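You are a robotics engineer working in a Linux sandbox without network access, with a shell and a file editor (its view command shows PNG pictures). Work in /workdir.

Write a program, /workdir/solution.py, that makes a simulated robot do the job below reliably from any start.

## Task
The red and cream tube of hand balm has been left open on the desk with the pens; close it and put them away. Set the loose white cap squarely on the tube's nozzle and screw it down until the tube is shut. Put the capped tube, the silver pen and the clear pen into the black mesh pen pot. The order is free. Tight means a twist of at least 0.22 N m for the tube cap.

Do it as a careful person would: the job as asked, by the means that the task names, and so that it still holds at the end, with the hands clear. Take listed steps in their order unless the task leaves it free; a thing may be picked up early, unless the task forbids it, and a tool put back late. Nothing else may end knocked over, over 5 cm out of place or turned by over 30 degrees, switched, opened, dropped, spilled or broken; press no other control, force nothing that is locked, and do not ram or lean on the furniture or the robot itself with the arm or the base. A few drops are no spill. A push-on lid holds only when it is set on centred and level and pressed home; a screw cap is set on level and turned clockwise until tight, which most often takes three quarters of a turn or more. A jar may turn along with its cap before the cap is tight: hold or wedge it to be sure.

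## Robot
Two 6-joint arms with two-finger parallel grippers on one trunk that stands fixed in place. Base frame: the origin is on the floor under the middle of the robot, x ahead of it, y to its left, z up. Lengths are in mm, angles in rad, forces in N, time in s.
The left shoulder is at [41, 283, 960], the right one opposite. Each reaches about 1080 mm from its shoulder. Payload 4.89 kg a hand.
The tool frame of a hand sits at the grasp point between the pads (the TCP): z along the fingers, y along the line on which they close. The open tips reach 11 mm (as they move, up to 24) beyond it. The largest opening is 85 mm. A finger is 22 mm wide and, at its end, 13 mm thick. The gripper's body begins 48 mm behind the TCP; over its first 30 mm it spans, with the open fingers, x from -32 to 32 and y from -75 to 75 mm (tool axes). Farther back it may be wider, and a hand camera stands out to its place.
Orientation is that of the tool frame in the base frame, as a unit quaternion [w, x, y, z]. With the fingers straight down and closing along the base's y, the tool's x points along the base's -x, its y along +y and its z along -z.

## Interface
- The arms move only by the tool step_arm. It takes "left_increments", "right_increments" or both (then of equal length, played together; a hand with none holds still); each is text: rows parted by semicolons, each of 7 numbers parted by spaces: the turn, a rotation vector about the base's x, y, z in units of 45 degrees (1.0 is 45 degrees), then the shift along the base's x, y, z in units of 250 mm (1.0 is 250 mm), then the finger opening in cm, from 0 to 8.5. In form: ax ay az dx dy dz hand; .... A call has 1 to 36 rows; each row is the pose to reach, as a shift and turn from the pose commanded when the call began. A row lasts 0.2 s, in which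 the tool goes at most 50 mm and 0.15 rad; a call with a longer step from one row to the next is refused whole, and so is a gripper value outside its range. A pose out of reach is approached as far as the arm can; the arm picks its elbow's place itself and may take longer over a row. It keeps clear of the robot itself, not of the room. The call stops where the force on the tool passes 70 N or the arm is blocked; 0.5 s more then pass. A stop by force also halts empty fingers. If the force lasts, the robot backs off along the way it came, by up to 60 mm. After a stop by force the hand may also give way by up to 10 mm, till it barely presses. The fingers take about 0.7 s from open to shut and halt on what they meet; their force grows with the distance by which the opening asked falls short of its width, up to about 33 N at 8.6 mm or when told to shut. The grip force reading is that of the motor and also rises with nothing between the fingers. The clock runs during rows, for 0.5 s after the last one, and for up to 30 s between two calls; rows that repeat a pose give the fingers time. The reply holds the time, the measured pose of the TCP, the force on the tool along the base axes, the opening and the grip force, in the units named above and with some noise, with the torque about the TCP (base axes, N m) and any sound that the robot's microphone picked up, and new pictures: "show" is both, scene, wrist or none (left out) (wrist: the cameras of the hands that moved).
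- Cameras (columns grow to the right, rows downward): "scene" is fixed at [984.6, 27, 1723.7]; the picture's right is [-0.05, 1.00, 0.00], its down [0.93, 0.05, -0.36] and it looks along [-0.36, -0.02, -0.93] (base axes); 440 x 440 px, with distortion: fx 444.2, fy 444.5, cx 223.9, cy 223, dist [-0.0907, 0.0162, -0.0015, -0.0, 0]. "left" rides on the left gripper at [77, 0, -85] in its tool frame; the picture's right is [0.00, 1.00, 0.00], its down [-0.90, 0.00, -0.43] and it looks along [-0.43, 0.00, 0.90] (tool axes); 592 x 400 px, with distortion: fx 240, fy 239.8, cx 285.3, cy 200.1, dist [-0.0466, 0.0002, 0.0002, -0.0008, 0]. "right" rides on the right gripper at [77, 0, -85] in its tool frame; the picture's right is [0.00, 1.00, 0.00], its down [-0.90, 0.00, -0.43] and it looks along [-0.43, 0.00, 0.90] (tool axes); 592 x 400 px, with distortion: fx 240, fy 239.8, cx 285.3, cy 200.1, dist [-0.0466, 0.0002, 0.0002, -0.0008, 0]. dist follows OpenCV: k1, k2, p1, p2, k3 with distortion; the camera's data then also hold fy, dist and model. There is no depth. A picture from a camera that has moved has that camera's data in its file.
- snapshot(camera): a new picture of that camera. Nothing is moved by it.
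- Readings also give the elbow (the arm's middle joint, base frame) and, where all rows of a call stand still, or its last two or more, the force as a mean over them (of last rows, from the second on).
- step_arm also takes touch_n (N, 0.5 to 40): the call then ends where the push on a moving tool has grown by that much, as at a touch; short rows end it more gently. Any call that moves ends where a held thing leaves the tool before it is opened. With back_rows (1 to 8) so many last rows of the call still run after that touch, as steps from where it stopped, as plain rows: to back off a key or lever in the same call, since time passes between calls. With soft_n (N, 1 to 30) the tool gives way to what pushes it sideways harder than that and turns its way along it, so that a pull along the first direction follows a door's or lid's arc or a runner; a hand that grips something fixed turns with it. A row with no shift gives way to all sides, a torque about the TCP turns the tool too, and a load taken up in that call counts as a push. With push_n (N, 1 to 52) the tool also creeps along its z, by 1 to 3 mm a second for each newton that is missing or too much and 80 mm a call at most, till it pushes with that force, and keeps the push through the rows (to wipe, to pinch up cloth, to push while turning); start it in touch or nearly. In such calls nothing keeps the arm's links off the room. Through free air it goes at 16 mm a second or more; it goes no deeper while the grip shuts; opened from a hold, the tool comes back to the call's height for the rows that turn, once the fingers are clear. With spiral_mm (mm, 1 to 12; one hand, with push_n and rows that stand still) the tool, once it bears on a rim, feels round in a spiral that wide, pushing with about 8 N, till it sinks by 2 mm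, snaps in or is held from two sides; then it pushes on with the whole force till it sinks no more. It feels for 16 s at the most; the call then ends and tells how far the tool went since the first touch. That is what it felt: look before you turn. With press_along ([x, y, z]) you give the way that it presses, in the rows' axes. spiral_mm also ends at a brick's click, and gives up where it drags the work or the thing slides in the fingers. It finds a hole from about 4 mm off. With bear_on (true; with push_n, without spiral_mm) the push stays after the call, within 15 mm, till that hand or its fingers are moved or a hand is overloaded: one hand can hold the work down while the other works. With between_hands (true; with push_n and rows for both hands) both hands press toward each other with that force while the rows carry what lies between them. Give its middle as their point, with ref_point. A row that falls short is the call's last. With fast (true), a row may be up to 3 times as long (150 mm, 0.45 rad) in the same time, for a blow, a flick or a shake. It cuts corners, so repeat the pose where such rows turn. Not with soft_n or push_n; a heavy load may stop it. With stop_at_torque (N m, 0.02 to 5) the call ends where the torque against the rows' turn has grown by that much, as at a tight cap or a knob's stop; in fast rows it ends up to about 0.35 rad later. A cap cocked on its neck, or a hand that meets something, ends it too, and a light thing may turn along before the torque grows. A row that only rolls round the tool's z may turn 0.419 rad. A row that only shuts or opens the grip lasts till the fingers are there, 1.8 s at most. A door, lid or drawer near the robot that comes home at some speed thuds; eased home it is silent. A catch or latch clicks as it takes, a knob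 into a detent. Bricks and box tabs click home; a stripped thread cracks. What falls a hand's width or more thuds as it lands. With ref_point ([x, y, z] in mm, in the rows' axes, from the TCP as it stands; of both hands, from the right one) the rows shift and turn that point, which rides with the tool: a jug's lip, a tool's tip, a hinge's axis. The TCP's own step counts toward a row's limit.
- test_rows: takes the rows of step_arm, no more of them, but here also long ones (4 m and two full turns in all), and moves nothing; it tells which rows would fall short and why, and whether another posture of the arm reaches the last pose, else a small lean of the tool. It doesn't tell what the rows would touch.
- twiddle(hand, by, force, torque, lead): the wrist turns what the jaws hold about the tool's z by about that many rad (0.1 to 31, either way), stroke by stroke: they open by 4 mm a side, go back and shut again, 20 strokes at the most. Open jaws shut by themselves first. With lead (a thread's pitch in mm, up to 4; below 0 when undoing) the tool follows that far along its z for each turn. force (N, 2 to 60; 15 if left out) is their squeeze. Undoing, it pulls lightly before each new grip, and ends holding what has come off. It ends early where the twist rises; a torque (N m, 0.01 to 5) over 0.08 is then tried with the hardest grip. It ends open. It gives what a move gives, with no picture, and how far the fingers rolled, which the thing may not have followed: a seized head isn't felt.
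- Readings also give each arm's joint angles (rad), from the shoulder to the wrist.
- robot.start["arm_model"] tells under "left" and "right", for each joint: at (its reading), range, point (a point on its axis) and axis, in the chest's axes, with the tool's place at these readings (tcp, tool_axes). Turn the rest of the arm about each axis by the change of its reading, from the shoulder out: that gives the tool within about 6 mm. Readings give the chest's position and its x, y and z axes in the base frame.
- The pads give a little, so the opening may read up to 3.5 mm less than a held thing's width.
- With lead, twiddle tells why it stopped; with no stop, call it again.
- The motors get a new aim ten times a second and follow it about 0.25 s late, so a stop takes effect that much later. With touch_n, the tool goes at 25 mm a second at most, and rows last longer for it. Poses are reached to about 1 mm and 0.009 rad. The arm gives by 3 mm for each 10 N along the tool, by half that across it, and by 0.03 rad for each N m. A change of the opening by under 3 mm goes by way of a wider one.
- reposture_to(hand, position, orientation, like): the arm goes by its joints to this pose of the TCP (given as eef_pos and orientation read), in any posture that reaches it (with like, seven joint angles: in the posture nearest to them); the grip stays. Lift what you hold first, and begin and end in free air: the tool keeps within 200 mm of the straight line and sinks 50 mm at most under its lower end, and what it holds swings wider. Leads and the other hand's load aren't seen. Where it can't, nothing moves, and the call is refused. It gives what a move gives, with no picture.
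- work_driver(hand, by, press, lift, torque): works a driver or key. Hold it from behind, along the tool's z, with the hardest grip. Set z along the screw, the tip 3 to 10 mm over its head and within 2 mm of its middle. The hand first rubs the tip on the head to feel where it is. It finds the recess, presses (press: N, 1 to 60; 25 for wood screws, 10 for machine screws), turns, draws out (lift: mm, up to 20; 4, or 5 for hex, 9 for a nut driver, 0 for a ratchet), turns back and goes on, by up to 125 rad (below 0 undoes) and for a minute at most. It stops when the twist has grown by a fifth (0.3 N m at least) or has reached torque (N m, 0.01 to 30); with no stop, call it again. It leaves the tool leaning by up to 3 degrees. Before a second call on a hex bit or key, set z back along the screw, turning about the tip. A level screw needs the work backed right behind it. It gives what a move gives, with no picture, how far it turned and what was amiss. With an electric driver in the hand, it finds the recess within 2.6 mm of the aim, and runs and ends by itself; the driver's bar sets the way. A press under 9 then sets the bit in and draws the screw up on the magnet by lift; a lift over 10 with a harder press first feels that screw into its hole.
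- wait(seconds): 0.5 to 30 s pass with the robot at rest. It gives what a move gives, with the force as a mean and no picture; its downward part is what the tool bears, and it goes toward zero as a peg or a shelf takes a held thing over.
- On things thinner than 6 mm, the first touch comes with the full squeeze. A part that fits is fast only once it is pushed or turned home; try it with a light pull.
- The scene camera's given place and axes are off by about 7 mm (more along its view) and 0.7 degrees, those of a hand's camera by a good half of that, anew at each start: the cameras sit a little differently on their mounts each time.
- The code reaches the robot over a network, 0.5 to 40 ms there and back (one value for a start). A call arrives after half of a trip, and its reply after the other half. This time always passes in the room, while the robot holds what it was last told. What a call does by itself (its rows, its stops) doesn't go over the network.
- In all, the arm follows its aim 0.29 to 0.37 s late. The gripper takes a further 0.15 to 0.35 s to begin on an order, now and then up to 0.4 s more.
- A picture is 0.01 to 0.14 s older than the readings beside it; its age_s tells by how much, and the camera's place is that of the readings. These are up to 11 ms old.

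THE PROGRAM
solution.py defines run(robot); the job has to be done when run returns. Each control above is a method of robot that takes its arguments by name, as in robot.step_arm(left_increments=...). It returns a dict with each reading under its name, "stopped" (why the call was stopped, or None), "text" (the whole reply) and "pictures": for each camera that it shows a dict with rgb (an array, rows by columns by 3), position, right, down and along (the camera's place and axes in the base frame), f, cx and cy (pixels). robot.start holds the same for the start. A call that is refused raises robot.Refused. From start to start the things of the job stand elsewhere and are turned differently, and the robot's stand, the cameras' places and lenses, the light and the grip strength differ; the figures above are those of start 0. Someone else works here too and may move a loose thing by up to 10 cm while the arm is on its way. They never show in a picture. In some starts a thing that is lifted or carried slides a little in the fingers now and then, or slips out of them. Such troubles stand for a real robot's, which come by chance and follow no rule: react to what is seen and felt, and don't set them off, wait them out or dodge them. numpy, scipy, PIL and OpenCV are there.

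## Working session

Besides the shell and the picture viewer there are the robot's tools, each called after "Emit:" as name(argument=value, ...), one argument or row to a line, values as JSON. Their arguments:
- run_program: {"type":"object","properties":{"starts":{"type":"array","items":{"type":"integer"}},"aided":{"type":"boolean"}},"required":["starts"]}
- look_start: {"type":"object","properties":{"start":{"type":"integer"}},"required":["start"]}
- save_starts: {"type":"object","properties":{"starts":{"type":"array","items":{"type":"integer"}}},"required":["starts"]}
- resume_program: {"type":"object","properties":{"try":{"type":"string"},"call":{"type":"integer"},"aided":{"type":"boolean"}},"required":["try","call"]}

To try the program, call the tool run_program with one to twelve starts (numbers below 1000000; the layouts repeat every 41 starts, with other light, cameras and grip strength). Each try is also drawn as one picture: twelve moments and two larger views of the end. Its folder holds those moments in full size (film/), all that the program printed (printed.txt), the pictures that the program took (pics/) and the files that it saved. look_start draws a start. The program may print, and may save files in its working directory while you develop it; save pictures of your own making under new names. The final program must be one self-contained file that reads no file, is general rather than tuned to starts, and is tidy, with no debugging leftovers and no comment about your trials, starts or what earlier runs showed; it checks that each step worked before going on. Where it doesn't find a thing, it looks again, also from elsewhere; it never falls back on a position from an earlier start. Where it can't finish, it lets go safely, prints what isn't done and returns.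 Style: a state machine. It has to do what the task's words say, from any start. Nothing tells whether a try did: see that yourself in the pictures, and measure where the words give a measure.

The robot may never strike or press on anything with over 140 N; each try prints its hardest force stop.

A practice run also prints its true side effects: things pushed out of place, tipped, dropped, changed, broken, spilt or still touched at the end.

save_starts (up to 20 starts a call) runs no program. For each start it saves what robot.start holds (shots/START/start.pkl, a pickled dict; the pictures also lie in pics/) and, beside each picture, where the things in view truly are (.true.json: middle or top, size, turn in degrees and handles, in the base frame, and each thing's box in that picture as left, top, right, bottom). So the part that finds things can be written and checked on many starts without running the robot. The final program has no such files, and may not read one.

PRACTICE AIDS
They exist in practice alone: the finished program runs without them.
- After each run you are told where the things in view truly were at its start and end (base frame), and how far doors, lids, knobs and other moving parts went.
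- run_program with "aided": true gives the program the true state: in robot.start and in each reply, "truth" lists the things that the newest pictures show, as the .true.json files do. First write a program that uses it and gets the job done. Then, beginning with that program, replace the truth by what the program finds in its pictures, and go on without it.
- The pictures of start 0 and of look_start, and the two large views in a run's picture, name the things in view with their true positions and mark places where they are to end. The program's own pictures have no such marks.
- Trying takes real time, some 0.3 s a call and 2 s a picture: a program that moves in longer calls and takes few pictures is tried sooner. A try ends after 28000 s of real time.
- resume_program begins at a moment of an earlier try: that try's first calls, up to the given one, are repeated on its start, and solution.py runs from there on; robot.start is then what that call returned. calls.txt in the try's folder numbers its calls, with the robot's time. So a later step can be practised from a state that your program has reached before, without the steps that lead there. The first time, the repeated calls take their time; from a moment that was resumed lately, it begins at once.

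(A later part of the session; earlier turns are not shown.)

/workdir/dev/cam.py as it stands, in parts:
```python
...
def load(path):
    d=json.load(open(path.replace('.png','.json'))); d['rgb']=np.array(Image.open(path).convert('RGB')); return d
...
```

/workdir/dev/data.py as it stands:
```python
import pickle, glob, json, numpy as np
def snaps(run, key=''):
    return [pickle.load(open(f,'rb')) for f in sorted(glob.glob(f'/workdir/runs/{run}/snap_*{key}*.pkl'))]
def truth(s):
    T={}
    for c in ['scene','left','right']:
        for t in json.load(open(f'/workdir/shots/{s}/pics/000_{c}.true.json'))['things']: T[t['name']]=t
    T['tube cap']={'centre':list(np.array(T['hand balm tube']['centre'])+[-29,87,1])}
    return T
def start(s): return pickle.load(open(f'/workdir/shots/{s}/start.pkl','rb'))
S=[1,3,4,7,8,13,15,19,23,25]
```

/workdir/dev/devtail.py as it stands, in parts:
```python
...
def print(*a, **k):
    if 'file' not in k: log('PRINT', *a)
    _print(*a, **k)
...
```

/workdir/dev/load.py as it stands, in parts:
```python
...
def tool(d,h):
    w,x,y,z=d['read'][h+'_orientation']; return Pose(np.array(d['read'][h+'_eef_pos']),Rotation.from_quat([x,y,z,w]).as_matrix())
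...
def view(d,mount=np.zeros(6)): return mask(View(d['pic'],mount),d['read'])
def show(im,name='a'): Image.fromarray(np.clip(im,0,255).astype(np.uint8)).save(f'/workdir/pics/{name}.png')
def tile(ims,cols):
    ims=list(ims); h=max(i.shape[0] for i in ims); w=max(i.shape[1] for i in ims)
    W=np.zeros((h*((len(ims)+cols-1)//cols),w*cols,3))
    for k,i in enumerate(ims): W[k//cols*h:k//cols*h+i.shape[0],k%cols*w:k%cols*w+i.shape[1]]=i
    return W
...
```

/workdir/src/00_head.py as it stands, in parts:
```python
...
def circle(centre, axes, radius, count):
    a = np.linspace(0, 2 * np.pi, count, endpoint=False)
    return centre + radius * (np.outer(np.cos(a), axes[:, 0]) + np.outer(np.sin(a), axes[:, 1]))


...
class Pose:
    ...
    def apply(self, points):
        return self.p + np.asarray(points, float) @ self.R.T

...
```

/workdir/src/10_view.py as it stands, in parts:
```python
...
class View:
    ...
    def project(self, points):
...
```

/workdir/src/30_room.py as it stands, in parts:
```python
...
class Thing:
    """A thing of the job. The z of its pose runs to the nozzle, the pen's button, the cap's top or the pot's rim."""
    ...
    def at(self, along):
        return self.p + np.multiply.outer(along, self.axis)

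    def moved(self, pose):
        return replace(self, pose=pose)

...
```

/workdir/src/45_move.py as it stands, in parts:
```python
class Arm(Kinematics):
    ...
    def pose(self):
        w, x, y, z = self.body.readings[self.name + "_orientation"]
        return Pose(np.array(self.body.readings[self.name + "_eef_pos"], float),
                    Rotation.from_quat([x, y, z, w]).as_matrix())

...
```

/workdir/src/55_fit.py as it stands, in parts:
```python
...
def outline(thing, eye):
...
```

```bash
cd /workdir; cat src/60_plan.py
```

```text
# ---------------------------------------------------------------------------------------------------- planning

HOVER = 45.0                # the hand stops this far over a grasp and looks once more
TUBE_PITCH = 6.0            # the held tube leans away from the palm, which keeps the hand's camera off the cap
TUBE_GRIP = 8.0             # where the tube is gripped, along its axis
CAP_GAP = 25.0              # the cap is measured this far over the nozzle
OPENING = {"pen": 26.0, "cap": 44.0, "tube": 50.0, "pot": 24.0}
WIDTH = {"pen": (5.0, 14.0), "cap": (20.0, 27.0), "tube": (24.0, 35.0), "pot": (0.0, 8.0)}


def tilted(yaw, degrees):
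    """Straight down, swung by this angle toward a bearing."""
    return heading(yaw) * np.sin(np.radians(degrees)) - Z * np.cos(np.radians(degrees))


def grasp(arm, thing, point, yaw, tilt, side=1, opening=None):
    """The stance whose fingertips rest on the desk beside a point, pointing toward a bearing by the tilt.

    With side 1 the camera is ahead of the fingers, with -1 behind. Its load is the thing as it will be held.
    """
    opening = opening or OPENING[thing.kind]
    axes = frame(tilted(yaw, tilt), side * heading(yaw))
    tips = np.r_[point[:2], point[2] + 11 * abs(np.sin(np.radians(tilt)))]
    pose = Pose(tips - tip_reach(opening) * axes[:, 2], axes)
    return Stance(arm, pose, opening, thing.moved(pose.inverse() @ thing.pose))


class Planner:
    """Finds grasps and places that the arms can reach without touching anything else."""

    def __init__(self, body):
        self.body, self.room, self.left, self.right = body, body.room, body.left, body.right

    def on_desk(self, point):
        return np.r_[point[:2], self.room.desk]

    def beside(self, arm):
        """Where the other arm will be: at home, unless it holds something."""
        return arm.other.stance() if arm.other.load else arm.other.stance(arm.other.home)

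    def approachable(self, stance, thing, beside=None):
        """Whether the empty hand can come down to this stance from above."""
        if any(stance.arm.joints(stance.pose.shifted(up * Z)) is None for up in (0, HOVER)):
            return False
        empty, beside = replace(stance, load=None), (beside or self.beside(stance.arm)).balls()
        return all(empty.shifted(up * Z).gap([thing], beside) > need for up, need in ((6, 4.5), (22, 6), (HOVER, 8)))

    def lookouts(self, point, distance, targets=()):
        """Stances from which a free hand's camera looks down on a point and sees the targets past the pot."""
        arms, options = [arm for arm in (self.left, self.right) if not arm.load], []
        for arm, tilt, swing, roll in itertools.product(arms, (0, 15, 30, 42), (0, -25, 25), (0, -70, 70, -150, 150)):
            yaw = bearing(point - arm.shoulder) + swing
            axes = frame(tilted(yaw, tilt), -heading(yaw)) @ turn(Z, roll)
            sight = axes @ unit([-0.17, 0, 1])
            eye = point - distance * sight
            cost = angle_between(sight, -Z) + 0.05 * abs(roll) + 0.03 * np.linalg.norm(eye - arm.pose.p)
            options.append((cost, arm.stance(Pose(eye - axes @ CAMERA, axes)), eye))
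        for _, stance, eye in sorted(options, key=lambda option: option[0]):
            if all(self.room.pot_distance(np.linspace(eye, target, 30)).min() > 5 for target in targets) \
                    and stance.gap(beside=self.beside(stance.arm).balls()) > 20:
                yield stance

    # ------------------------------------------------------------------------------------------ capping

    def tube_grasp(self, tube):
        return grasp(self.left, tube, self.on_desk(tube.at(TUBE_GRIP)), bearing(tube.axis), TUBE_SLOPE + TUBE_PITCH)

    def over_nozzle(self, tube, palm, height):
        """The right hand on the tube's axis, with its fingertips at this place on it and its camera off the palm."""
        return Pose(tube.at(height + tip_reach(2 * CAP_RADIUS)), frame(-tube.axis, palm.z))

    def stations(self, load):
        """Stances of the left hand that hold the tube up for the right one, the lowest and most upright first."""
        room, options = self.room, []
        for inside, y, z, yaw, pitch in itertools.product(range(60, 230, 40), range(-150, 251, 50), (85, 105, 135),
                                                          range(-125, -69, 9), (0, 5, 10, 15)):
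            place = np.array([room.origin[0] + inside, y, room.desk + z])
            cost = pitch + 0.2 * z + 0.25 * abs(inside - 140) + 0.15 * max(0, 190 - flat_distance(place, room.pot.p))
            options.append((cost + 0.02 * abs(y - 80), place, yaw, pitch))
        used = set()
        for _, place, yaw, pitch in sorted(options, key=lambda option: option[0]):
            stance = self.left.stance(Pose(place, frame(tilted(yaw, 90 - pitch), Z)), 30.0, load)
            if tuple(place[:2]) in used or self.left.joints(stance.pose) is None:
                continue
            tube = load.moved(stance.pose @ load.pose)
            over = [self.right.stance(self.over_nozzle(tube, stance.pose, h), 36.0) for h in (CAP_SHUT, 115)]
            q = self.left.joints(stance.pose)
            if q[2] > 0.35 and q[4] > 0.25 and all(s.gap() > 15 for s in over + [stance]):
                used.add(tuple(place[:2]))
                yield stance, over[1].pose

    def cap_grasps(self, cap):
        """The right hand's grasps of the standing cap from straight above."""
        grasps = [grasp(self.right, cap, self.on_desk(cap.p), yaw, 0) for yaw in (-120, -150, -90, 180, -60, 150, -30)]
        return [g for g in grasps if cap.axis[2] > 0.9 and self.approachable(g, cap, self.left.stance(self.left.home))]

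    def waits(self, load):
        """Stances in which the left hand can wait with the tube low over the desk."""
        for x, y, yaw in itertools.product(range(70, 320, 40), range(100, 420, 50), (-90, -50)):
            tube = lying("tube", self.room.origin + [x, y, 0], yaw, self.room.desk + HOVER)
            stance = self.left.stance(tube.pose @ load.pose.inverse(), 30.0, load)
            if self.room.from_clutter(tube.p) > 40 and stance.gap() > 15:
                yield stance

    def capping(self, cap, load):
        """Where the left hand waits with the tube, how the right one takes the cap, and where they meet; or None."""
        grasps = self.cap_grasps(cap)
        waits = [w for w in self.waits(load) if flat_distance(w.pose.p, cap.p) > 150] if grasps else []
        for station, over in itertools.islice(self.stations(load), 8) if grasps else ():
            nearest = sorted(waits, key=lambda wait: flat_distance(wait.pose.p, station.pose.p + 170 * Y))
            for wait, g in itertools.product([station] + nearest[:12], grasps):
                lifted = replace(g.shifted(HOVER * Z), opening=2 * CAP_RADIUS)
                if self.approachable(g, cap, wait) and self.right.route(lifted, over, [cap], wait) \
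                        and self.left.route(wait, station.pose, [cap], replace(lifted, pose=over)):
                    return wait, g, station, over
        return None

    # ------------------------------------------------------------------------------------------ stowing

    def in_pot(self, thing, azimuth, lean, roll):
        """The thing standing in the pot and leaning on its rim toward this bearing."""
        axis = -tilted(azimuth + 180, lean)
        foot, at_rim = (TUBE_TAIL, 20.0) if thing.kind == "tube" else (-thing.length / 2, 28.0)
        offset = at_rim - (POT_HEIGHT - POT_FLOOR) * np.tan(np.radians(lean))
        place = self.room.pot.p + offset * heading(azimuth) + POT_FLOOR * Z - foot * axis
        return thing.moved(Pose(place, frame(axis, heading(azimuth + 90)) @ turn(Z, roll)))

    def stowing(self, arm, load, avoid=()):
        """The stance in which to let the load go in the pot, and the height above it from which to lower it."""
        room, beside, options = self.room, self.beside(arm).balls(), []
        taken = np.vstack([thing.balls() for thing in room.stowed] + [np.array([[0, 0, 0, 0]])])
        leans, rolls = ((12, 18, 24), (0, 180, 30, 150, -30, -150)) if load.kind == "tube" else ((11,), range(0, 360, 20))
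        for azimuth, lean in itertools.product(range(-180, 180, 20), leans):
            balls = self.in_pot(load, azimuth, lean, 0).balls()
            space = min((cdist(balls[:, :3], taken[:, :3]) - balls[:, 3:] - taken[:, 3]).min(), 14)
            cost = lean - 3 * space + sum(30 * (angle_between(heading(azimuth), way) < 45) for way in avoid)
            if load.kind == "tube":
                cost += 0.1 * angle_between(heading(azimuth), (arm.shoulder - room.pot.p) * [1, 1, 0])
            for roll in rolls:
                pose = self.in_pot(load, azimuth, lean, roll).pose @ load.pose.inverse()
                q = arm.joints(pose)
                if q is not None and q[4] > 0.4:
                    strain = 0.2 * abs(np.sin(np.radians(roll))) * 90 * (load.kind == "tube")
                    options.append((cost + strain + 0.15 * angle_between(pose.z, -Z) + 4 * max(0, 0.8 - q[2]), pose))
        for _, pose in sorted(options, key=lambda option: option[0])[:150]:
            entry = POT_HEIGHT + 14
            if arm.stance(pose.shifted(entry * Z), 24.0, load).gap(room.stowed, beside) < 6:
                continue
            for up in (0, 4, 8, 12):
                stance = arm.stance(pose.shifted(up * Z), WIDTH[load.kind][1] + 8)
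                if stance.gap(beside=beside) > 3:
                    if all(stance.shifted(h * Z).gap(beside=beside) > 10 for h in (12, 35, 70)):
                        return stance, entry - up
                    break
        return None

    def pen_grasp(self, pen):
        """A grasp near the button, tilted toward the tip, from which the pen can go into the pot tip first."""
        arms = sorted((self.left, self.right), key=lambda arm: flat_distance(arm.shoulder, pen.p))
        for tilt, arm, side in itertools.product((26, 34, 18, 42), arms, (1, -1)):
            stance = grasp(arm, pen, self.on_desk(pen.at(pen.length / 2 - 34)), bearing(-pen.axis), tilt, side)
            if self.approachable(stance, pen) and self.stowing(arm, stance.load):
                return stance
        return None

    # ------------------------------------------------------------------------------------------ moving things

    def loose_grasps(self, thing):
        """Any grasps that serve to shift a thing on the desk, the plainest first."""
        arms, options = [arm for arm in (self.left, self.right) if not arm.load], []
        tilts = (0, 12, -12, 22, -22, 31, -31, 40, -40, 48, -48)
        if thing.kind == "pen":
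            ways = itertools.product((0, 12, -12, 25, -25, 38, -38, 50, -50), (0, 20, -20, 38, -38, 55, -55), tilts)
        elif thing.kind == "tube":
            ways = itertools.product((0,), (TUBE_GRIP,), tilts[:7])
        else:
            ways = itertools.product(range(-90, 90, 30), (0,), tilts[:9])
        for (skew, along, tilt), arm, side in itertools.product(ways, arms, (1, -1)):
            cost = abs(tilt) + 0.5 * abs(along) + 2.5 * abs(skew) * (thing.kind == "pen")
            options.append((cost + 0.02 * flat_distance(arm.shoulder, thing.p) + 2 * side, arm, skew, along, tilt, side))
        for _, arm, skew, along, tilt, side in sorted(options, key=lambda option: option[0]):
            point, held, opening = self.on_desk(thing.at(along)), thing, OPENING[thing.kind]
            if thing.kind == "pen":             # closing fingers swing a pen in line with them
                opening += 0.4 * abs(skew)
                held = thing.moved(Pose(point, turn(Z, skew)) @ Pose(-point, np.eye(3)) @ thing.pose)
            stance = grasp(arm, held, point, bearing(thing.axis) + skew, tilt, side, opening)
            if self.approachable(stance, thing) and (held is thing or self.lies_free(held, thing, 0)):
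                yield stance

    def lies_free(self, moved, thing, gap):
        balls = moved.balls()
        others = np.vstack([t.balls() for t in self.room.things if t is not thing] + [np.zeros((1, 4))])
        return min((self.room.from_clutter(balls[:, :3]) - balls[:, 3]).min(),
                   (self.room.from_edge(balls) - 25).min(), (self.room.pot_distance(balls[:, :3]) - balls[:, 3]).min(),
                   (cdist(balls[:, :2], others[:, :2]) - balls[:, 3:] - others[:, 3]).min()) > gap

    def shifting(self, thing, wanted):
        """A grasp of the thing, and a stance in which to set it down so that wanted(thing) holds; or None."""
        room = self.room
        places = [room.origin + [x, y, 0] for x in range(50, 300, 25) for y in range(-200, 330, 25)]
        spins = range(-165, 181, 15) if abs(thing.axis[2]) < 0.5 else range(-90, 91, 45)
        judge = functools.lru_cache(None)(lambda index, yaw: self.judge(thing, places[index], yaw, wanted))
        for stance in itertools.islice(self.loose_grasps(thing), 12):
            arm, held = stance.arm, stance.load.moved(stance.pose @ stance.load.pose)
            facing = bearing(held.pose.R[:, 0])
            options = [(flat_distance(place, held.p) + 0.8 * abs(spin) + 0.8 * max(0, 110 - room.from_edge(place)),
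                        index, (15 * round(facing / 15) + spin) % 360)
                       for index, place in enumerate(places) for spin in spins]
            for _, index, yaw in sorted(options):
                down = replace(stance, pose=self.relaid(held, places[index], yaw).pose @ stance.load.pose.inverse())
                q = arm.joints(down.pose)
                if q is None or q[2] < 0.4 or not judge(index, yaw) or not self.approachable(down, thing):
                    continue
                start = replace(stance.shifted(HOVER * Z), opening=WIDTH[thing.kind][1])
                if arm.route(start, down.pose.shifted(HOVER * Z), [thing], self.beside(arm)):
                    return stance, down
        return None

    @staticmethod
    def relaid(thing, place, yaw):
        """The thing at another place, turned about the vertical until its x axis has this bearing."""
        spin = turn(Z, yaw - bearing(thing.pose.R[:, 0]))
        return thing.moved(Pose(np.r_[place[:2], thing.p[2]], spin @ thing.pose.R))

    def judge(self, thing, place, yaw, wanted):
        """Whether the thing would lie free there and be as wanted, even if it came to rest a little off."""
        if not self.lies_free(self.relaid(thing, place, yaw), thing, 22):
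            return False
        for x, y, spin in ((0, 0, 0), (5, 5, 4), (5, -5, -4), (-6, 0, 0)):
            moved = self.relaid(thing, place + [x, y, 0], yaw + spin)
            with self.room.supposing(thing, moved):
                if not wanted(moved):
                    return False
        return True
```

```bash
cd /workdir; cat src/70_job.py dev/devtail.py dev/load.py
```

```text
# ---------------------------------------------------------------------------------------------------- the job

class Job:
    """The state machine. Each state is a method that does one step, checks it and returns the next state."""
    PATIENCE = 14               # so many setbacks are made good before the job is given up

    def __init__(self, robot):
        self.body = Body(robot)
        self.left, self.right = self.body.left, self.body.right
        self.room = self.planner = None
        self.capped = False
        self.setbacks = 0
        self.target = self.plan = None

    def run(self):
        state = self.survey
        while state:
            log("STATE", state.__name__)  #DEV
            try:
                state = state()
            except Setback as setback:
                print(f"Setback: {setback}")
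                self.setbacks += 1
                state = self.recover if self.setbacks <= self.PATIENCE else self.give_up

    # ------------------------------------------------------------------------------------------ looking

    def survey(self):
        """Place the furniture, and calibrate all three cameras on the desk's grain."""
        body = self.body
        self.room = body.room = Room(find_desk([body.view("scene")], DESK_HEIGHT))
        self.planner = Planner(body)
        self.send_home()
        views, middle = [], self.room.origin * [1, 0, 1] + 150 * X
        for arm, side in ((self.left, 1), (self.right, -1)):
            for tilt, lean, roll, back in ((15, 0, 0, 0), (25, 0, 70, 0), (25, 0, -70, 0), (35, 20, 0, 0), (5, -10, 20, 110)):
                axes = turn(X, -lean * side) @ turn(Y, -tilt) @ DOWN @ turn(Z, roll * side)
                eye = middle + [-back, 60 * side, 0] - 320 * axes @ unit([-0.16, 0, 1])
                arm.go(Pose(eye - axes @ CAMERA, axes))
                views.append(body.view(arm.name))
            arm.go(arm.home)
        body.mounts["left"], body.mounts["right"], height, misfit = calibrate(views, [0] * 5 + [1] * 5, middle, DESK_HEIGHT)
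        if misfit > 0.6:
            raise Setback("the hand cameras don't agree on the desk")
        scene = body.view("scene")
        body.mounts["scene"] = align_scene(scene, views[::2], np.r_[middle[:2], height])
        self.room.origin = find_desk([scene] + views[::5], height)
        log("calibrated", body.mounts, self.room.origin, misfit)  #DEV
        return self.look

    def send_home(self):
        for arm in sorted((self.left, self.right), key=lambda arm: -arm.pose.p[2]):
            if not arm.load:
                arm.go(arm.home)

    def look(self):
        """Find what is still on the desk."""
        room = self.room
        self.send_home()
        scene, middle = self.body.view("scene"), room.origin + [200, 80, 0]
        pot = spot_pot(scene, room, middle, 460, 2.5)
        room.pot = fit_on_desk(pot, [scene])
        room.things = []
        if not self.left.load and not any(t.kind == "tube" for t in room.stowed):
            tube = spot_tube(scene, room, middle, 460, 2.5)
            if not tube:
                raise Setback("the tube is not to be seen")
            room.things.append(fit_on_desk(replace(tube, capped=self.capped), [scene]))
        if not self.capped:
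            cap = spot_cap(scene, room, middle, 460, 2.0, room.things + ([self.left.held] if self.left.load else []))
            if not cap:
                raise Setback("the cap is not to be seen")
            room.things.append(fit_on_desk(cap, [scene]))
        room.things += spot_pens(scene, room, middle, 460, 2.5, room.things + [room.pot])
        log("seen", room.pot, *room.things)  #DEV
        return self.choose

    def choose(self):
        """Decide on the next step from what is on the desk."""
        room, planner = self.room, self.planner
        caps, tubes, pens = room.find("cap"), room.find("tube"), room.find("pen")
        if caps and not planner.cap_grasps(caps[0]):
            if self.left.load:
                return self.recover
            return self.prepare_shift(caps[0], planner.cap_grasps)
        if tubes:
            self.target = tubes[0]
            if planner.approachable(planner.tube_grasp(self.target), self.target):
                return self.take_tube
            return self.prepare_shift(self.target, lambda tube: planner.approachable(planner.tube_grasp(tube), tube))
        if self.left.load:
            return self.take_cap if caps else self.hand_over
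        if pens:
            self.target = min(pens, key=lambda pen: pen.p[0])
            return self.inspect_pen
        return self.finish

    def inspect_pen(self):
        """Look at the pen from close by, to learn where its ends are and which of them is the tip."""
        room, planner, rough = self.room, self.planner, self.target
        for stance in itertools.islice(planner.lookouts(rough.p, 230, rough.at([-85, 0, 85])), 0, 9, 4):
            self.clear_for(stance.arm)
            stance.arm.go(stance.pose)
            view = self.body.view(stance.arm.name)
            pen = measure_pen(rough, view, room.desk)
            log("pen", pen, measure_pen.debug[1] if pen else None)  #DEV
            if pen:
                room.update(rough, pen)
                self.target, self.plan = pen, planner.pen_grasp(pen)
                return self.take_pen if self.plan else self.prepare_shift(pen, planner.pen_grasp)
        raise Setback("a pen is not where it was seen")

    def look_again(self, thing, arm):
        """The thing as the hand's camera shows it from over the grasp."""
        view = self.body.view(arm.name)
        seen = fit_pen_line(thing, view, self.room.desk, 5.0) if thing.kind == "pen" else fit_on_desk(thing, [view])
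        log("again", thing, seen)  #DEV
        if seen.score < 0.6:
            raise Setback(f"the {thing.kind} is no longer where it was")
        self.room.update(thing, seen)
        return seen

    # ------------------------------------------------------------------------------------------ handling

    def clear_for(self, arm):
        if not arm.other.load:
            arm.other.go(arm.other.home)

    def pick(self, stance, thing):
        """Come down on a planned grasp, feel for the desk, grip, lift and check the grip."""
        arm, room = stance.arm, self.room
        self.clear_for(arm)
        arm.grip = stance.opening
        arm.go(stance.pose.shifted(HOVER * Z))
        seen = self.look_again(thing, arm)
        if abs(thing.axis[2]) > 0.5:
            pose = stance.pose.shifted(seen.p - thing.p)
        else:
            pose = seen.pose @ thing.pose.inverse() @ stance.pose
        arm.slide(pose.shifted(26 * Z))
        arm.settle(pose.shifted(26 * Z))
        if arm.feel(-20 * Z, 4.0, step=5.0):
            raise Setback(f"the fingers met something over the {thing.kind}")
        arm.feel(-11 * Z, 3.0, step=1.2)
        log("touch", arm.pose.p - pose.p)  #DEV
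        if arm.pose.p[2] > pose.p[2] + 4.5:
            raise Setback(f"the fingers met something beside the {thing.kind}")
        low, high = WIDTH[thing.kind]
        growth = (tip_reach((low + high) / 2) - tip_reach(stance.opening)) * -pose.z[2]
        arm.settle(Pose(np.r_[pose.p[:2], arm.pose.p[2] + growth + 0.9], pose.R), 0.4)
        arm.fingers(0.0)
        log("grip", arm.pose.p - pose.p, arm.opening)  #DEV
        if not low < arm.opening < high:
            raise Setback(f"the fingers missed the {thing.kind}")
        room.update(seen, None)
        arm.hold(stance.load.moved(pose @ stance.load.pose))
        arm.slide(arm.pose.shifted(HOVER * Z), 10.0)
        self.check_grip(arm)

    @staticmethod
    def check_grip(arm):
        low, high = WIDTH["cap" if arm.load.capped and arm.name == "right" else arm.load.kind]
        if not low < arm.opening < high:
            kind, arm.load = arm.load.kind, None
            raise Setback(f"the {kind} has slipped out")

    def set_down(self, stance):
        """Lower the load onto the desk until it touches, let it go and lift the hand off."""
        arm = stance.arm
        arm.go(stance.pose.shifted(HOVER * Z))
        self.check_grip(arm)
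        arm.slide(stance.pose.shifted(14 * Z), 10.0)
        arm.feel(-20 * Z, 3.0, step=1.5)
        arm.slide(arm.pose.shifted(0.8 * Z))
        thing = arm.held
        arm.release(OPENING[thing.kind])
        arm.slide(arm.pose.shifted(HOVER * Z), 12.0)
        self.room.update(None, thing)

    def prepare_shift(self, thing, wanted):
        self.target, self.plan = thing, self.planner.shifting(thing, wanted)
        if not self.plan:
            raise Setback(f"the {thing.kind} can't be reached")
        return self.shift

    def shift(self):
        """Move a thing to where it can be taken in the way that its next step needs."""
        up, down = self.plan
        log("shift", up.arm.name, up.pose, down.pose)  #DEV
        self.pick(up, self.target)
        self.set_down(down)
        return self.look

    # ------------------------------------------------------------------------------------------ the tube

    def take_tube(self):
        self.pick(self.planner.tube_grasp(self.target), self.target)
        self.measure_tube([self.body.view("left")])
        return self.choose

    def measure_tube(self, views):
        """Find how the tube sits in the left hand."""
        tube = fit_outline(self.left.held, views, self.left.pose.R, [5, 1, 3, 3, 5, 3])
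        log("tube in hand", self.left.load, self.left.pose.inverse() @ tube.pose, tube.score)  #DEV
        if tube.score < 0.45:
            raise Setback("the tube doesn't sit right in the fingers")
        self.left.hold(tube)
        return tube

    def take_cap(self):
        cap = self.room.find("cap")[0]
        plan = self.planner.capping(cap, self.left.load)
        if not plan:
            raise Setback("there is no room to bring the cap and the tube together")
        wait, stance, station, over = plan
        log("capping", wait.pose, stance.pose, station.pose, over)  #DEV
        self.left.go(wait.pose)
        self.pick(stance, cap)
        self.right.go(over)
        self.left.go(station.pose)
        return self.set_cap

    def cap_height(self):
        """Where the rim of the held cap is on the tube's axis."""
        return self.left.held.pose.inverse().apply(self.right.held.at(-CAP_HEIGHT / 2))[2]

    def cap_over_nozzle(self, height, aside=(0, 0)):
        """The right hand's pose that has the cap square on the tube's axis, with its rim at this place on it."""
        tube = self.left.held
        place = tube.pose.apply([*aside, height + CAP_HEIGHT / 2])
        return Pose(place, frame(tube.axis, self.right.held.pose.R[:, 0])) @ self.right.load.pose.inverse()

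    def measure_both(self):
        for arm in (self.left, self.right):
            self.check_grip(arm)
        views = [self.body.view("left"), self.body.view("right")]
        self.measure_tube(views)
        cap = fit_outline(self.right.held, views, self.right.pose.R, [4, 0.7, 4, 1, 3, 0])
        log("cap in hand", self.right.load, self.right.pose.inverse() @ cap.pose, cap.score)  #DEV
        if cap.score < 0.3:
            raise Setback("the cap doesn't sit right in the fingers")
        self.right.hold(cap)

    def set_cap(self):
        """Set the cap on the nozzle; it is on when it has sunk below the nozzle's top."""
        right = self.right
        right.slide(self.cap_over_nozzle(NOZZLE_TOP + CAP_GAP))
        self.measure_both()
        for aside in ((0, 0), (0, 2.2), (0, -2.2), (2.2, 0), (-2.2, 0), (0, 4), (0, -4)):
            right.settle(self.cap_over_nozzle(NOZZLE_TOP + 4, aside))
            log("pre", self.cap_height(), truth(self.body))  #DEV
            touched = right.feel(-12 * self.left.held.axis, 3.0, step=0.8)
            log("set", touched, self.cap_height(), truth(self.body), self.body.readings["right_wrist_force"])  #DEV
            if touched and self.cap_height() < (NOZZLE_TOP + CAP_SET_ON) / 2:
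                return self.screw
            right.slide(right.pose.shifted(6 * self.left.held.axis))
        raise Setback("the cap would not go onto the nozzle")

    def screw(self):
        """Turn the cap until the wrist feels it tight."""
        self.body.view("left")  #DEV
        rolled = 0.0
        for _ in range(3):
            reply = self.body.call("twiddle", hand="right", by=6.5, force=15, torque=TIGHT + 0.08, lead=2.8)
            log("twiddle", reply["stopped"], reply.get("fingers rolled"), [k for k in reply if "left" not in k and "right" not in k], truth(self.body))  #DEV
            if reply["stopped"]:
                break
        self.right.load, self.right.grip = None, 36.0
        self.capped = self.left.load.capped = True
        return self.hand_over

    def hand_over(self):
        """The right hand takes the tube by the top of its cap, and the left one lets go."""
        left, right = self.left, self.right
        right.settle(self.planner.over_nozzle(left.held, left.pose, CAP_SHUT + 5))
        tube = self.measure_tube([self.body.view("left"), self.body.view("right")])
        right.settle(self.planner.over_nozzle(tube, left.pose, CAP_SHUT + 5))
        right.fingers(0.0)
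        right.hold(left.held)
        self.check_grip(right)
        left.release(OPENING["tube"])
        left.slide(left.pose.shifted(-45 * left.pose.z))
        left.go(left.home)
        return self.stow

    # ------------------------------------------------------------------------------------------ the pot

    def take_pen(self):
        log("take", self.plan.arm.name, self.plan.pose)  #DEV
        self.pick(self.plan, self.target)
        return self.stow

    def stow(self):
        """Lower what the hand holds into the pot and let it go there."""
        room, arm = self.room, self.left if self.left.load else self.right
        plan = self.planner.stowing(arm, arm.load)
        if not plan:
            raise Setback("the pot can't be reached")
        stance, entry = plan
        log("stow", arm.name, stance.pose, entry)  #DEV
        arm.go(stance.pose.shifted(entry * Z))
        self.check_grip(arm)
        pot = fit_on_desk(room.pot, [self.body.view("scene"), self.body.view(arm.name)])
        log("pot", room.pot, pot)  #DEV
        blocked = arm.feel(-(entry - 15) * Z, 3.0, step=5.0) or arm.feel(-15 * Z, 3.0, step=1.5)
        log("lowered", blocked, arm.pose.p - stance.pose.p)  #DEV
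        if arm.pose.p[2] > stance.pose.p[2] + 35:
            arm.slide(stance.pose.shifted(entry * Z))
            raise Setback("something is in the way in the pot")
        thing = arm.held
        arm.release(stance.opening)
        arm.slide(arm.pose.shifted(70 * Z), 12.0)
        room.stowed.append(thing)
        return self.look

    # ------------------------------------------------------------------------------------------ the end

    def recover(self):
        raise SystemExit

    def finish(self):
        for stance in itertools.islice(self.planner.lookouts(self.room.pot.p + 80 * Z, 220), 0, 1):  #DEV
            stance.arm.go(stance.pose); self.body.view(stance.arm.name); stance.arm.go(stance.arm.home)  #DEV
        print("Done: the tube is shut and stands in the pot with both pens.")

    def give_up(self):
        print("Not done.")


def run(robot):
    Job(robot).run()


# ------------------------------------------------------------------ development hooks
import pickle
np.set_printoptions(suppress=True, precision=1, linewidth=200)
_B = [None]
def _fmt(a):
    if isinstance(a, Thing): return f"<{a.kind} {np.round(a.p, 1)} ax {bearing(a.axis):.0f}/{angle_between(a.axis, Z):.0f} s {a.score:.2f}{f' L{a.length:.0f}' if a.length else ''}>"
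    if isinstance(a, Pose): return f"({np.round(a.p, 1)} z {bearing(a.z):.0f}/{angle_between(a.z, -Z):.0f} x {bearing(a.R[:, 0]):.0f})"
    if isinstance(a, float): return f"{a:.2f}"
    return str(a)
def log(*a):
    b = _B[0]
    with open('log.txt', 'a') as f: print(f"[{getattr(b, 'n', 0)} {b.readings.get('t', 0):.0f}s]", *map(_fmt, a), file=f)
def truth(body):
    T = {t['name']: t for t in body.readings.get('truth') or []}
    return ' '.join(f"{k}:{T[k]['centre']}t{T[k].get('tilt')}" for k in ('hand balm tube', 'tube cap') if k in T)
_init, _call, _view = Body.__init__, Body.call, Body.view
def _init2(self, robot):
    _init(self, robot); self.n = 0; _B[0] = self
def _call2(self, control, **kw):
    self.n += 1
    r = _call(self, control, **kw); self.reply = r
    extra = [l for l in r.get('text', '').split('\n') if l.startswith(('sound', 'heard')) or 'sound' in l]
    if extra or (r.get('stopped') and 'touch_n' not in kw): log('  call', control, r.get('stopped'), extra)
    return r
def _view2(self, camera):
    v = _view(self, camera)
    st = dict(room=None if self.room is None else (self.room.origin, self.room.pot and vars(self.room.pot), [vars(t) for t in self.room.things], [vars(t) for t in self.room.stowed]), left=self.left.load and vars(self.left.load), right=self.right.load and vars(self.right.load))
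    def plain(x):
        if isinstance(x, Pose): return ('Pose', x.p, x.R)
        if isinstance(x, dict): return {k: plain(v) for k, v in x.items()}
        if isinstance(x, (list, tuple)): return [plain(v) for v in x]
        return x
    pickle.dump(dict(pic=self.reply['pictures'][camera], cam=camera, mount=self.mounts[camera], read={k: v for k, v in self.readings.items() if k != 'pictures'}, truth=self.reply.get('truth'), state=plain(st)), open(f'snap_{self.n:03d}_{camera}.pkl', 'wb'))
    return v
Body.__init__, Body.call, Body.view = _init2, _call2, _view2
_print = print
def print(*a, **k):
    if 'file' not in k: log('PRINT', *a)
    _print(*a, **k)
_run = run
def run(robot):
    try: _run(robot)
    except SystemExit: pass
import glob,time,sys
for f in sorted(glob.glob('/workdir/src/[0-9]*.py')): exec(compile(open(f).read(),f,'exec'))
from data import *
from PIL import Image
np.set_printoptions(suppress=True,precision=2,linewidth=170)
cal=pickle.load(open('/workdir/dev/cal.pkl','rb'))
def true_room(s):
    T=truth(s); c=T['hand balm tube']['centre']; room=Room([c[0]-149,c[1]-143,752.5])
    room.pot=standing('pot',T['pen pot']['centre'],752.5)
    room.things=[lying('tube',c,-91,752.5),standing('cap',T['tube cap']['centre'],752.5)]+[lying('pen',T[n]['centre'],T[n]['yaw'],752.5,length=L) for n,L in (('silver pen',147),('clear pen',159))]
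    return room
def tool(d,h):
    w,x,y,z=d['read'][h+'_orientation']; return Pose(np.array(d['read'][h+'_eef_pos']),Rotation.from_quat([x,y,z,w]).as_matrix())
KIN={'left':Kinematics(1),'right':Kinematics(-1)}
def mask(v,read):
    for h,k in KIN.items():
        T=tool({'read':read},h); w=read[h+'_gripper_width']
        v.hide([T.apply(list(itertools.product(*zip(a,b)))) for a,b in hand_boxes(w)],k.link_balls(k.joints(T,limits=False)))
    return v
def view(d,mount=np.zeros(6)): return mask(View(d['pic'],mount),d['read'])
def show(im,name='a'): Image.fromarray(np.clip(im,0,255).astype(np.uint8)).save(f'/workdir/pics/{name}.png')
def tile(ims,cols):
    ims=list(ims); h=max(i.shape[0] for i in ims); w=max(i.shape[1] for i in ims)
    W=np.zeros((h*((len(ims)+cols-1)//cols),w*cols,3))
    for k,i in enumerate(ims): W[k//cols*h:k//cols*h+i.shape[0],k%cols*w:k%cols*w+i.shape[1]]=i
    return W
class FakeRobot:
    Refused=RuntimeError
    def __init__(s,st): s.start=st
def fake_body(s):
    b=Body(FakeRobot(start(s))); b.room=true_room(s)
    for a in (b.left,b.right): b.readings[a.name+'_eef_pos']=list(a.home.p)
    return b
def ps(P): return f'{P.p.round()} z:{bearing(P.z):.0f}/{angle_between(P.z,-Z):.0f} x:{bearing(P.R[:,0]):.0f}'
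```

```bash
cd /workdir; ls runs/013_start0 | head -60; cut -c1-300 runs/013_start0/log.txt; cat dev/t14.py dev/data.py
```

```text
calls.txt
film
film.png
log.txt
pics
printed.txt
snap_001_scene.pkl
snap_005_left.pkl
snap_007_left.pkl
snap_009_left.pkl
snap_011_left.pkl
snap_013_left.pkl
snap_016_right.pkl
snap_018_right.pkl
snap_020_right.pkl
snap_022_right.pkl
snap_024_right.pkl
snap_026_scene.pkl
snap_029_scene.pkl
snap_031_left.pkl
snap_050_scene.pkl
snap_052_left.pkl
snap_064_left.pkl
snap_067_right.pkl
snap_082_left.pkl
snap_083_right.pkl
snap_093_left.pkl
snap_099_left.pkl
snap_100_right.pkl
snap_109_scene.pkl
snap_110_right.pkl
snap_116_scene.pkl
snap_119_left.pkl
snap_121_left.pkl
snap_140_scene.pkl
snap_142_left.pkl
snap_145_right.pkl
snap_157_scene.pkl
snap_158_right.pkl
snap_164_scene.pkl
snap_168_left.pkl
snap_171_left.pkl
snap_184_scene.pkl
snap_185_left.pkl
snap_191_scene.pkl
snap_193_right.pkl
solution.py
[0 0s] STATE survey
[26 43s] calibrated {'scene': array([ 0.3, -2.1, 15.1,  0.1, -0.2, -0.2]), 'left': array([ 1.7, -1.5, -0. , -0.4, -0.5, -0.1]), 'right': array([0.4, 2.7, 6.2, 0. , 0.7, 0.5])} [654.    1.  752.3] 0.34
[26 43s] STATE look
[29 59s] seen <pot [ 723.  -131.2  752.3] ax 0/0 s 0.76> <tube [798.7 141.8 758.6] ax -92/82 s 0.93> <cap [769.9 229.7 759.8] ax 0/0 s 0.82> <pen [931.3  53.5 756.8] ax 108/90 s 0.44 L153> <pen [835.3  29.7 756.8] ax 144/90 s 0.43 L153>
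[29 59s] STATE choose
[29 59s] STATE shift
[29 59s] shift left ([769.9 229.7 774.2] z -0/0 x 90) ([729.  176.  774.2] z 0/0 x 90)
[31 67s] again <cap [769.9 229.7 759.8] ax 0/0 s 0.82> <cap [770.7 230.3 759.8] ax 0/0 s 0.95>
[37 76s] touch [ 0.2 -0.6  0.8]
[41 81s] grip [-0.7 -0.7  3.8] 24.00
[48 94s] STATE look
[50 98s] seen <pot [ 722.7 -131.4  752.3] ax 0/0 s 0.68> <tube [798.7 141.8 758.6] ax -92/82 s 0.93> <cap [729.2 178.  759.8] ax 0/0 s 0.79> <pen [931.3  53.5 756.8] ax 108/90 s 0.44 L153> <pen [835.3  29.7 756.8] ax 144/90 s 0.43 L153>
[50 98s] STATE choose
[50 98s] STATE take_tube
[52 104s] again <tube [798.7 141.8 758.6] ax -92/82 s 0.93> <tube [799.3 141.7 758.6] ax -92/82 s 0.91>
[58 113s] touch [0.2 0.6 0.7]
[62 119s] grip [ 0.8 -0.4  5.3] 29.20
[64 121s] tube in hand <tube [-8.4  0.6 20.6] ax 0/84 s 0.93> ([-10.3  -0.2  22.5] z 1/98 x -89) 0.97
[64 121s] STATE choose
[64 121s] STATE take_cap
[64 121s] capping ([844.  297.3 828.1] z -91/16 x -89) ([729.2 178.  774.2] z -180/0 x -120) ([794.  100.  857.3] z -107/90 x -107) ([779.5  59.9 984.5] z 66/8 x -107)
[67 127s] again <cap [729.2 178.  759.8] ax 0/0 s 0.79> <cap [729.7 177.7 759.8] ax 0/0 s 1.00>
[73 136s] touch [-0.3 -0.7  0.9]
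[77 142s] grip [-0.6 -0.8  4. ] 23.50
[80 150s] STATE set_cap
[83 152s] tube in hand <tube [-10.3  -0.2  22.5] ax 1/82 s 0.97> ([-9.2  0.1 21.2] z 0/98 x -89) 0.88
[83 152s] cap in hand <cap [-1.  -0.  18.4] ax -132/180 s 0.79> ([-0.8  0.  17.3] z -178/7 x -120) 0.50
[86 156s] pre 58.16 hand balm tube:[789.0, 81.0, 848.0]t6 tube cap:[784.0, 70.0, 912.0]t15
[87 160s] set False 45.74 hand balm tube:[789.0, 81.0, 848.0]t6 tube cap:[785.0, 72.0, 900.0]t15 [0.1, -0.5, -0.3]
[91 165s] pre 57.46 hand balm tube:[789.0, 81.0, 848.0]t6 tube cap:[785.0, 72.0, 912.0]t14
[92 168s] set True 50.85 hand balm tube:[789.0, 81.0, 847.0]t8 tube cap:[786.0, 73.0, 905.0]t14 [0.4, 0.1, 1.0]
[92 168s] STATE screw
[94 188s] twiddle None 6.49 ['stopped', 'text', 't', 'chest position', 'chest axes', 'fingers rolled', 'strokes', 'truth', 'pictures'] hand balm tube:[789.0, 81.0, 847.0]t12 tube cap:[786.0, 70.0, 901.0]t12
[95 213s]   call twiddle the twist at the wrist rose to the torque asked for []
[95 213s] twiddle the twist at the wrist rose to the torque asked for 2.36 ['stopped', 'text', 't', 'chest position', 'chest axes', 'fingers rolled', 'strokes', 'truth', 'pictures'] hand balm tube:[789.0, 81.0, 847.0]t14 tube cap:[785.0, 68.0, 899.0]t14
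[95 213s] STATE hand_over
[100 221s] tube in hand <tube [-9.2  0.1 21.2] ax 0/82 s 0.88> ([-9.6 -0.1 21.7] z -1/107 x -89) 0.77
[107 235s] STATE stow
[107 235s] stow right ([ 699.5 -139.3  879.1] z 21/12 x -164) 104.00
[110 238s] pot <pot [ 722.7 -131.4  752.3] ax 0/0 s 0.68> <pot [ 723.7 -131.3  752.3] ax 0/0 s 0.73>
[112 245s] lowered False [0.3 0.3 1.1]
[114 249s] STATE look
[116 252s] seen <pot [ 722.9 -131.2  752.3] ax 0/0 s 0.75> <pen [835.3  29.7 756.8] ax 144/90 s 0.43 L153> <pen [935.2  49.6 756.8] ax 108/90 s 0.43 L153>
[116 252s] STATE choose
[116 252s] STATE inspect_pen
[119 258s] pen <pen [831.4  32.4 756.8] ax -34/90 s 1.00 L145> -1.9057634
[119 258s] STATE shift
[119 258s] shift left ([831.4  32.4 776.1] z -0/0 x 146) ([829.   26.  776.1] z 0/0 x 120)
[121 261s] again <pen [831.4  32.4 756.8] ax -34/90 s 1.00 L145> <pen [831.4  32.4 756.8] ax -35/90 s 1.00 L145>
[127 270s] touch [-0.1 -0.4  0.9]
[131 275s] grip [-0.1  0.   1.9] 10.40
[138 288s] STATE look
[140 292s] seen <pot [ 722.8 -131.4  752.3] ax 0/0 s 0.77> <pen [931.3  53.5 756.8] ax 108/90 s 0.44 L153> <pen [829.4  23.5 756.8] ax 120/90 s 0.43 L153>
[140 292s] STATE choose
[140 292s] STATE inspect_pen
[142 297s] pen <pen [828.7  26.8 756.8] ax -60/90 s 1.00 L145> -1.3145221
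[142 297s] STATE take_pen
[142 297s] take right ([853.1 -15.5 778.5] z 120/26 x 120)
[145 304s] again <pen [828.7  26.8 756.8] ax -60/90 s 1.00 L145> <pen [828.3  26.6 756.8] ax -60/90 s 1.00 L145>
[151 313s] touch [-0.4  0.3  0.7]
[153 316s] grip [-0.3  0.3  1.8] 10.30
[154 318s] STATE stow
[154 318s] stow right ([ 732.4 -131.5  878.6] z 0/53 x -180) 112.00
[158 325s] pot <pot [ 722.8 -131.4  752.3] ax 0/0 s 0.77> <pot [ 723.9 -131.   752.3] ax 0/0 s 0.82>
[160 332s] lowered True [-1.  -0.2  2.6]
[162 336s] STATE look
[164 339s] seen <pot [ 723.  -131.2  752.3] ax 0/0 s 0.75> <pen [935.2  49.6 756.8] ax 108/90 s 0.43 L153>
[164 339s] STATE choose
[164 339s] STATE inspect_pen
[168 348s] pen <pen [931.2  61.4 756.8] ax 109/90 s 1.00 L160> 1.4705279
[168 348s] STATE take_pen
[168 348s] take left ([913.  115.1 778.5] z -71/26 x -71)
[171 357s] again <pen [931.2  61.4 756.8] ax 109/90 s 1.00 L160> <pen [930.7  61.2 756.8] ax 109/90 s 1.00 L160>
[176 364s] touch [-0.   0.6  0.8]
[180 370s] grip [-0.   0.6  1.7] 10.40
[181 372s] STATE stow
[181 372s] stow left ([ 707.3 -103.9  892.5] z 14/59 x -144) 112.00
[185 379s] pot <pot [ 723.  -131.2  752.3] ax 0/0 s 0.75> <pot [ 723.8 -130.7  752.3] ax 0/0 s 0.69>
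[187 386s] lowered False [1.1 1.  0.6]
[189 390s] STATE look
[191 394s] seen <pot [ 722.7 -131.3  752.3] ax 0/0 s 0.77>
[191 394s] STATE choose
[191 394s] STATE finish
[194 401s] PRINT Done: the tube is shut and stands in the pot with both pens.
from load import *
def overlay(v,th,half=45,scale=4):
    c=v.project(th.p+(49*Z if th.kind=='pot' else 0)); im=cv2.warpAffine(np.clip(v.rgb*(0.6+0.8*v.free[...,None]),0,255),np.array([[scale,0,(half-c[0])*scale],[0,scale,(half-c[1])*scale]]),(int(2*half*scale),)*2,flags=cv2.INTER_CUBIC)
    for pts,_,col in outline(th,v.pose.p):
        for q in (v.project(th.pose.apply(pts))-c+half)*scale if len(pts) else []: cv2.circle(im,(int(round(q[0])),int(round(q[1]))),1,(0,255,0),-1)
    return im
if __name__=='__main__':
  ims=[]
  for s in S:
    R=true_room(s); room=Room(np.r_[R.origin[:2],cal[s]['h']]); t=time.time()
    v=view(snaps(f'012_start{s}','cap')[0],cal[s]['left']); cap=spot_cap(v,room,R.things[1].p,130,1.,[R.things[0]]); cap2=fit_on_desk(cap,[v]); ims.append(overlay(v,cap2,30,5))
    v=view(snaps(f'012_start{s}','tube')[0],cal[s]['left']); tb=spot_tube(v,room,R.things[0].p,170,1.5); tb2=fit_on_desk(tb,[v]); ims.append(overlay(v,tb2,75,2))
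    v=view(snaps(f'012_start{s}','pot')[0],cal[s]['right']); pt=spot_pot(v,room,R.pot.p,170,2); pt2=fit_on_desk(pt,[v]); ims.append(overlay(v,pt2,75,2))
    e=lambda a,b: f'{(a.p-b.p)[:2].round(1)} {a.score:.2f}'
    print(s,'cap',e(cap,R.things[1]),e(cap2,R.things[1]),'tube',e(tb,R.things[0]),e(tb2,R.things[0]),round(bearing(tb2.axis),1),'pot',e(pt,R.pot),e(pt2,R.pot),round(time.time()-t,1))
  show(tile(ims,6))
import pickle, glob, json, numpy as np
def snaps(run, key=''):
    return [pickle.load(open(f,'rb')) for f in sorted(glob.glob(f'/workdir/runs/{run}/snap_*{key}*.pkl'))]
def truth(s):
    T={}
    for c in ['scene','left','right']:
        for t in json.load(open(f'/workdir/shots/{s}/pics/000_{c}.true.json'))['things']: T[t['name']]=t
    T['tube cap']={'centre':list(np.array(T['hand balm tube']['centre'])+[-29,87,1])}
    return T
def start(s): return pickle.load(open(f'/workdir/shots/{s}/start.pkl','rb'))
S=[1,3,4,7,8,13,15,19,23,25]
```

```bash
cd /workdir/dev; cat >> load.py <<'EOF'
def unplain(x):
    if isinstance(x,(list,tuple)) and len(x)==3 and isinstance(x[0],str) and x[0]=='Pose': return Pose(x[1],x[2])
    if isinstance(x,dict) and 'kind' in x: return Thing(**{k:unplain(v) for k,v in x.items()})
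    if isinstance(x,dict): return {k:unplain(v) for k,v in x.items()}
    if isinstance(x,(list,tuple)): return [unplain(v) for v in x]
    return x
def snap(run,n):
    d=pickle.load(open(glob.glob(f'/workdir/runs/{run}/snap_{n:03d}_*.pkl')[0],'rb')); d['state']=unplain(d['state']); d['view']=view(d,d['mount'])
    for h in ('left','right'):
        l=d['state'][h]; d[h]=l and l.moved(tool(d,h)@l.pose)
    return d
def crop(v,c,half=45,scale=4,things=(),cols=((0,255,0),(255,0,255),(0,255,255))):
    c=v.project(c); im=cv2.warpAffine(np.clip(v.rgb*(0.9+0.4*v.free[...,None]),0,255),np.array([[scale,0,(half-c[0])*scale],[0,scale,(half-c[1])*scale]]),(int(2*half*scale),)*2,flags=cv2.INTER_CUBIC)
    for th,col in zip(things,cols):
      for pts,_,_ in outline(th,v.pose.p):
        for q in (v.project(th.pose.apply(pts))-c+half)*scale if len(pts) else []: cv2.circle(im,(int(round(q[0])),int(round(q[1]))),1,col,-1)
    return im
EOF
cat > t19.py <<'EOF'
from load import *
R='013_start0'
a,b,c,d,e=[snap(R,n) for n in (82,83,93,99,100)]
print(json.dumps(b['truth'])[:1500])
ims=[crop(a['view'],a['left'].at(45),90,3,[a['left'],a['right']]),crop(b['view'],b['left'].at(45),90,3,[b['left'],b['right']]),crop(c['view'],c['left'].at(45),90,3,[c['left'],c['right']]),
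crop(d['view'],d['left'].at(45),90,3,[d['left']]),crop(e['view'],e['left'].at(45),90,3,[e['left']])]
show(tile(ims,3))
EOF
python3 t19.py
```

```text
[{"name": "hand balm tube", "centre": [789.0, 81.0, 848.0], "size": [36.0, 23.0, 85.0], "yaw": -15.0, "tilt": 6, "foot_top_z": [804.0, 892.0]}, {"name": "pen pot", "centre": [724.0, -132.0, 802.0], "size": [80.0, 80.0, 98.0], "yaw": 34.0, "tilt": 0, "foot_top_z": [753.0, 851.0]}, {"name": "silver pen", "centre": [827.0, 35.0, 758.0], "size": [136.0, 11.0, 9.0], "yaw": -35.0, "tilt": 0, "foot_top_z": [753.0, 762.0]}, {"name": "clear pen", "centre": [932.0, 59.0, 758.0], "size": [148.0, 11.0, 9.0], "yaw": 109.0, "tilt": 0, "foot_top_z": [753.0, 762.0]}, {"name": "tube cap", "centre": [781.0, 66.0, 933.0], "size": [24.0, 24.0, 15.0], "yaw": -77.0, "tilt": 8, "foot_top_z": [923.0, 943.0]}, {"name": "silver pen button", "centre": [887.0, -6.0, 758.0], "handles": [[890.0, -8.0, 758.0]], "moves": "slides", "axis": [-0.82, 0.57, 0.0], "now": -0.0, "shut_open": [0.0, 4.0]}, {"name": "sticky note pad", "centre": [996.0, 218.0, 757.0], "size": [76.0, 70.0, 8.0], "yaw": -87.0, "tilt": 0, "foot_top_z": [753.0, 761.0]}, {"name": "volume knob", "centre": [1046.0, 77.0, 778.0], "handles": [[1044.0, 77.0, 778.0]], "moves": "turns", "axis": [1.0, -0.03, 0.0], "pivot": [1053.0, 77.0, 778.0], "now": 0.0, "shut_open": [0.0, 270.0]}, {"name": "mic gain knob", "centre": [1045.0, 7.0, 780.0], "handles": [[1044.0, 7.0, 780.0]], "moves": "turns", "axis": [1.0, -0.03, 0.0], "pivot": [1051.0, 7.0, 780.0], "now": 0.0, "shut_open": [0.0, 270.0]}, {"name": "phantom power button", "centre": [1050.0, 27.0, 7
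```

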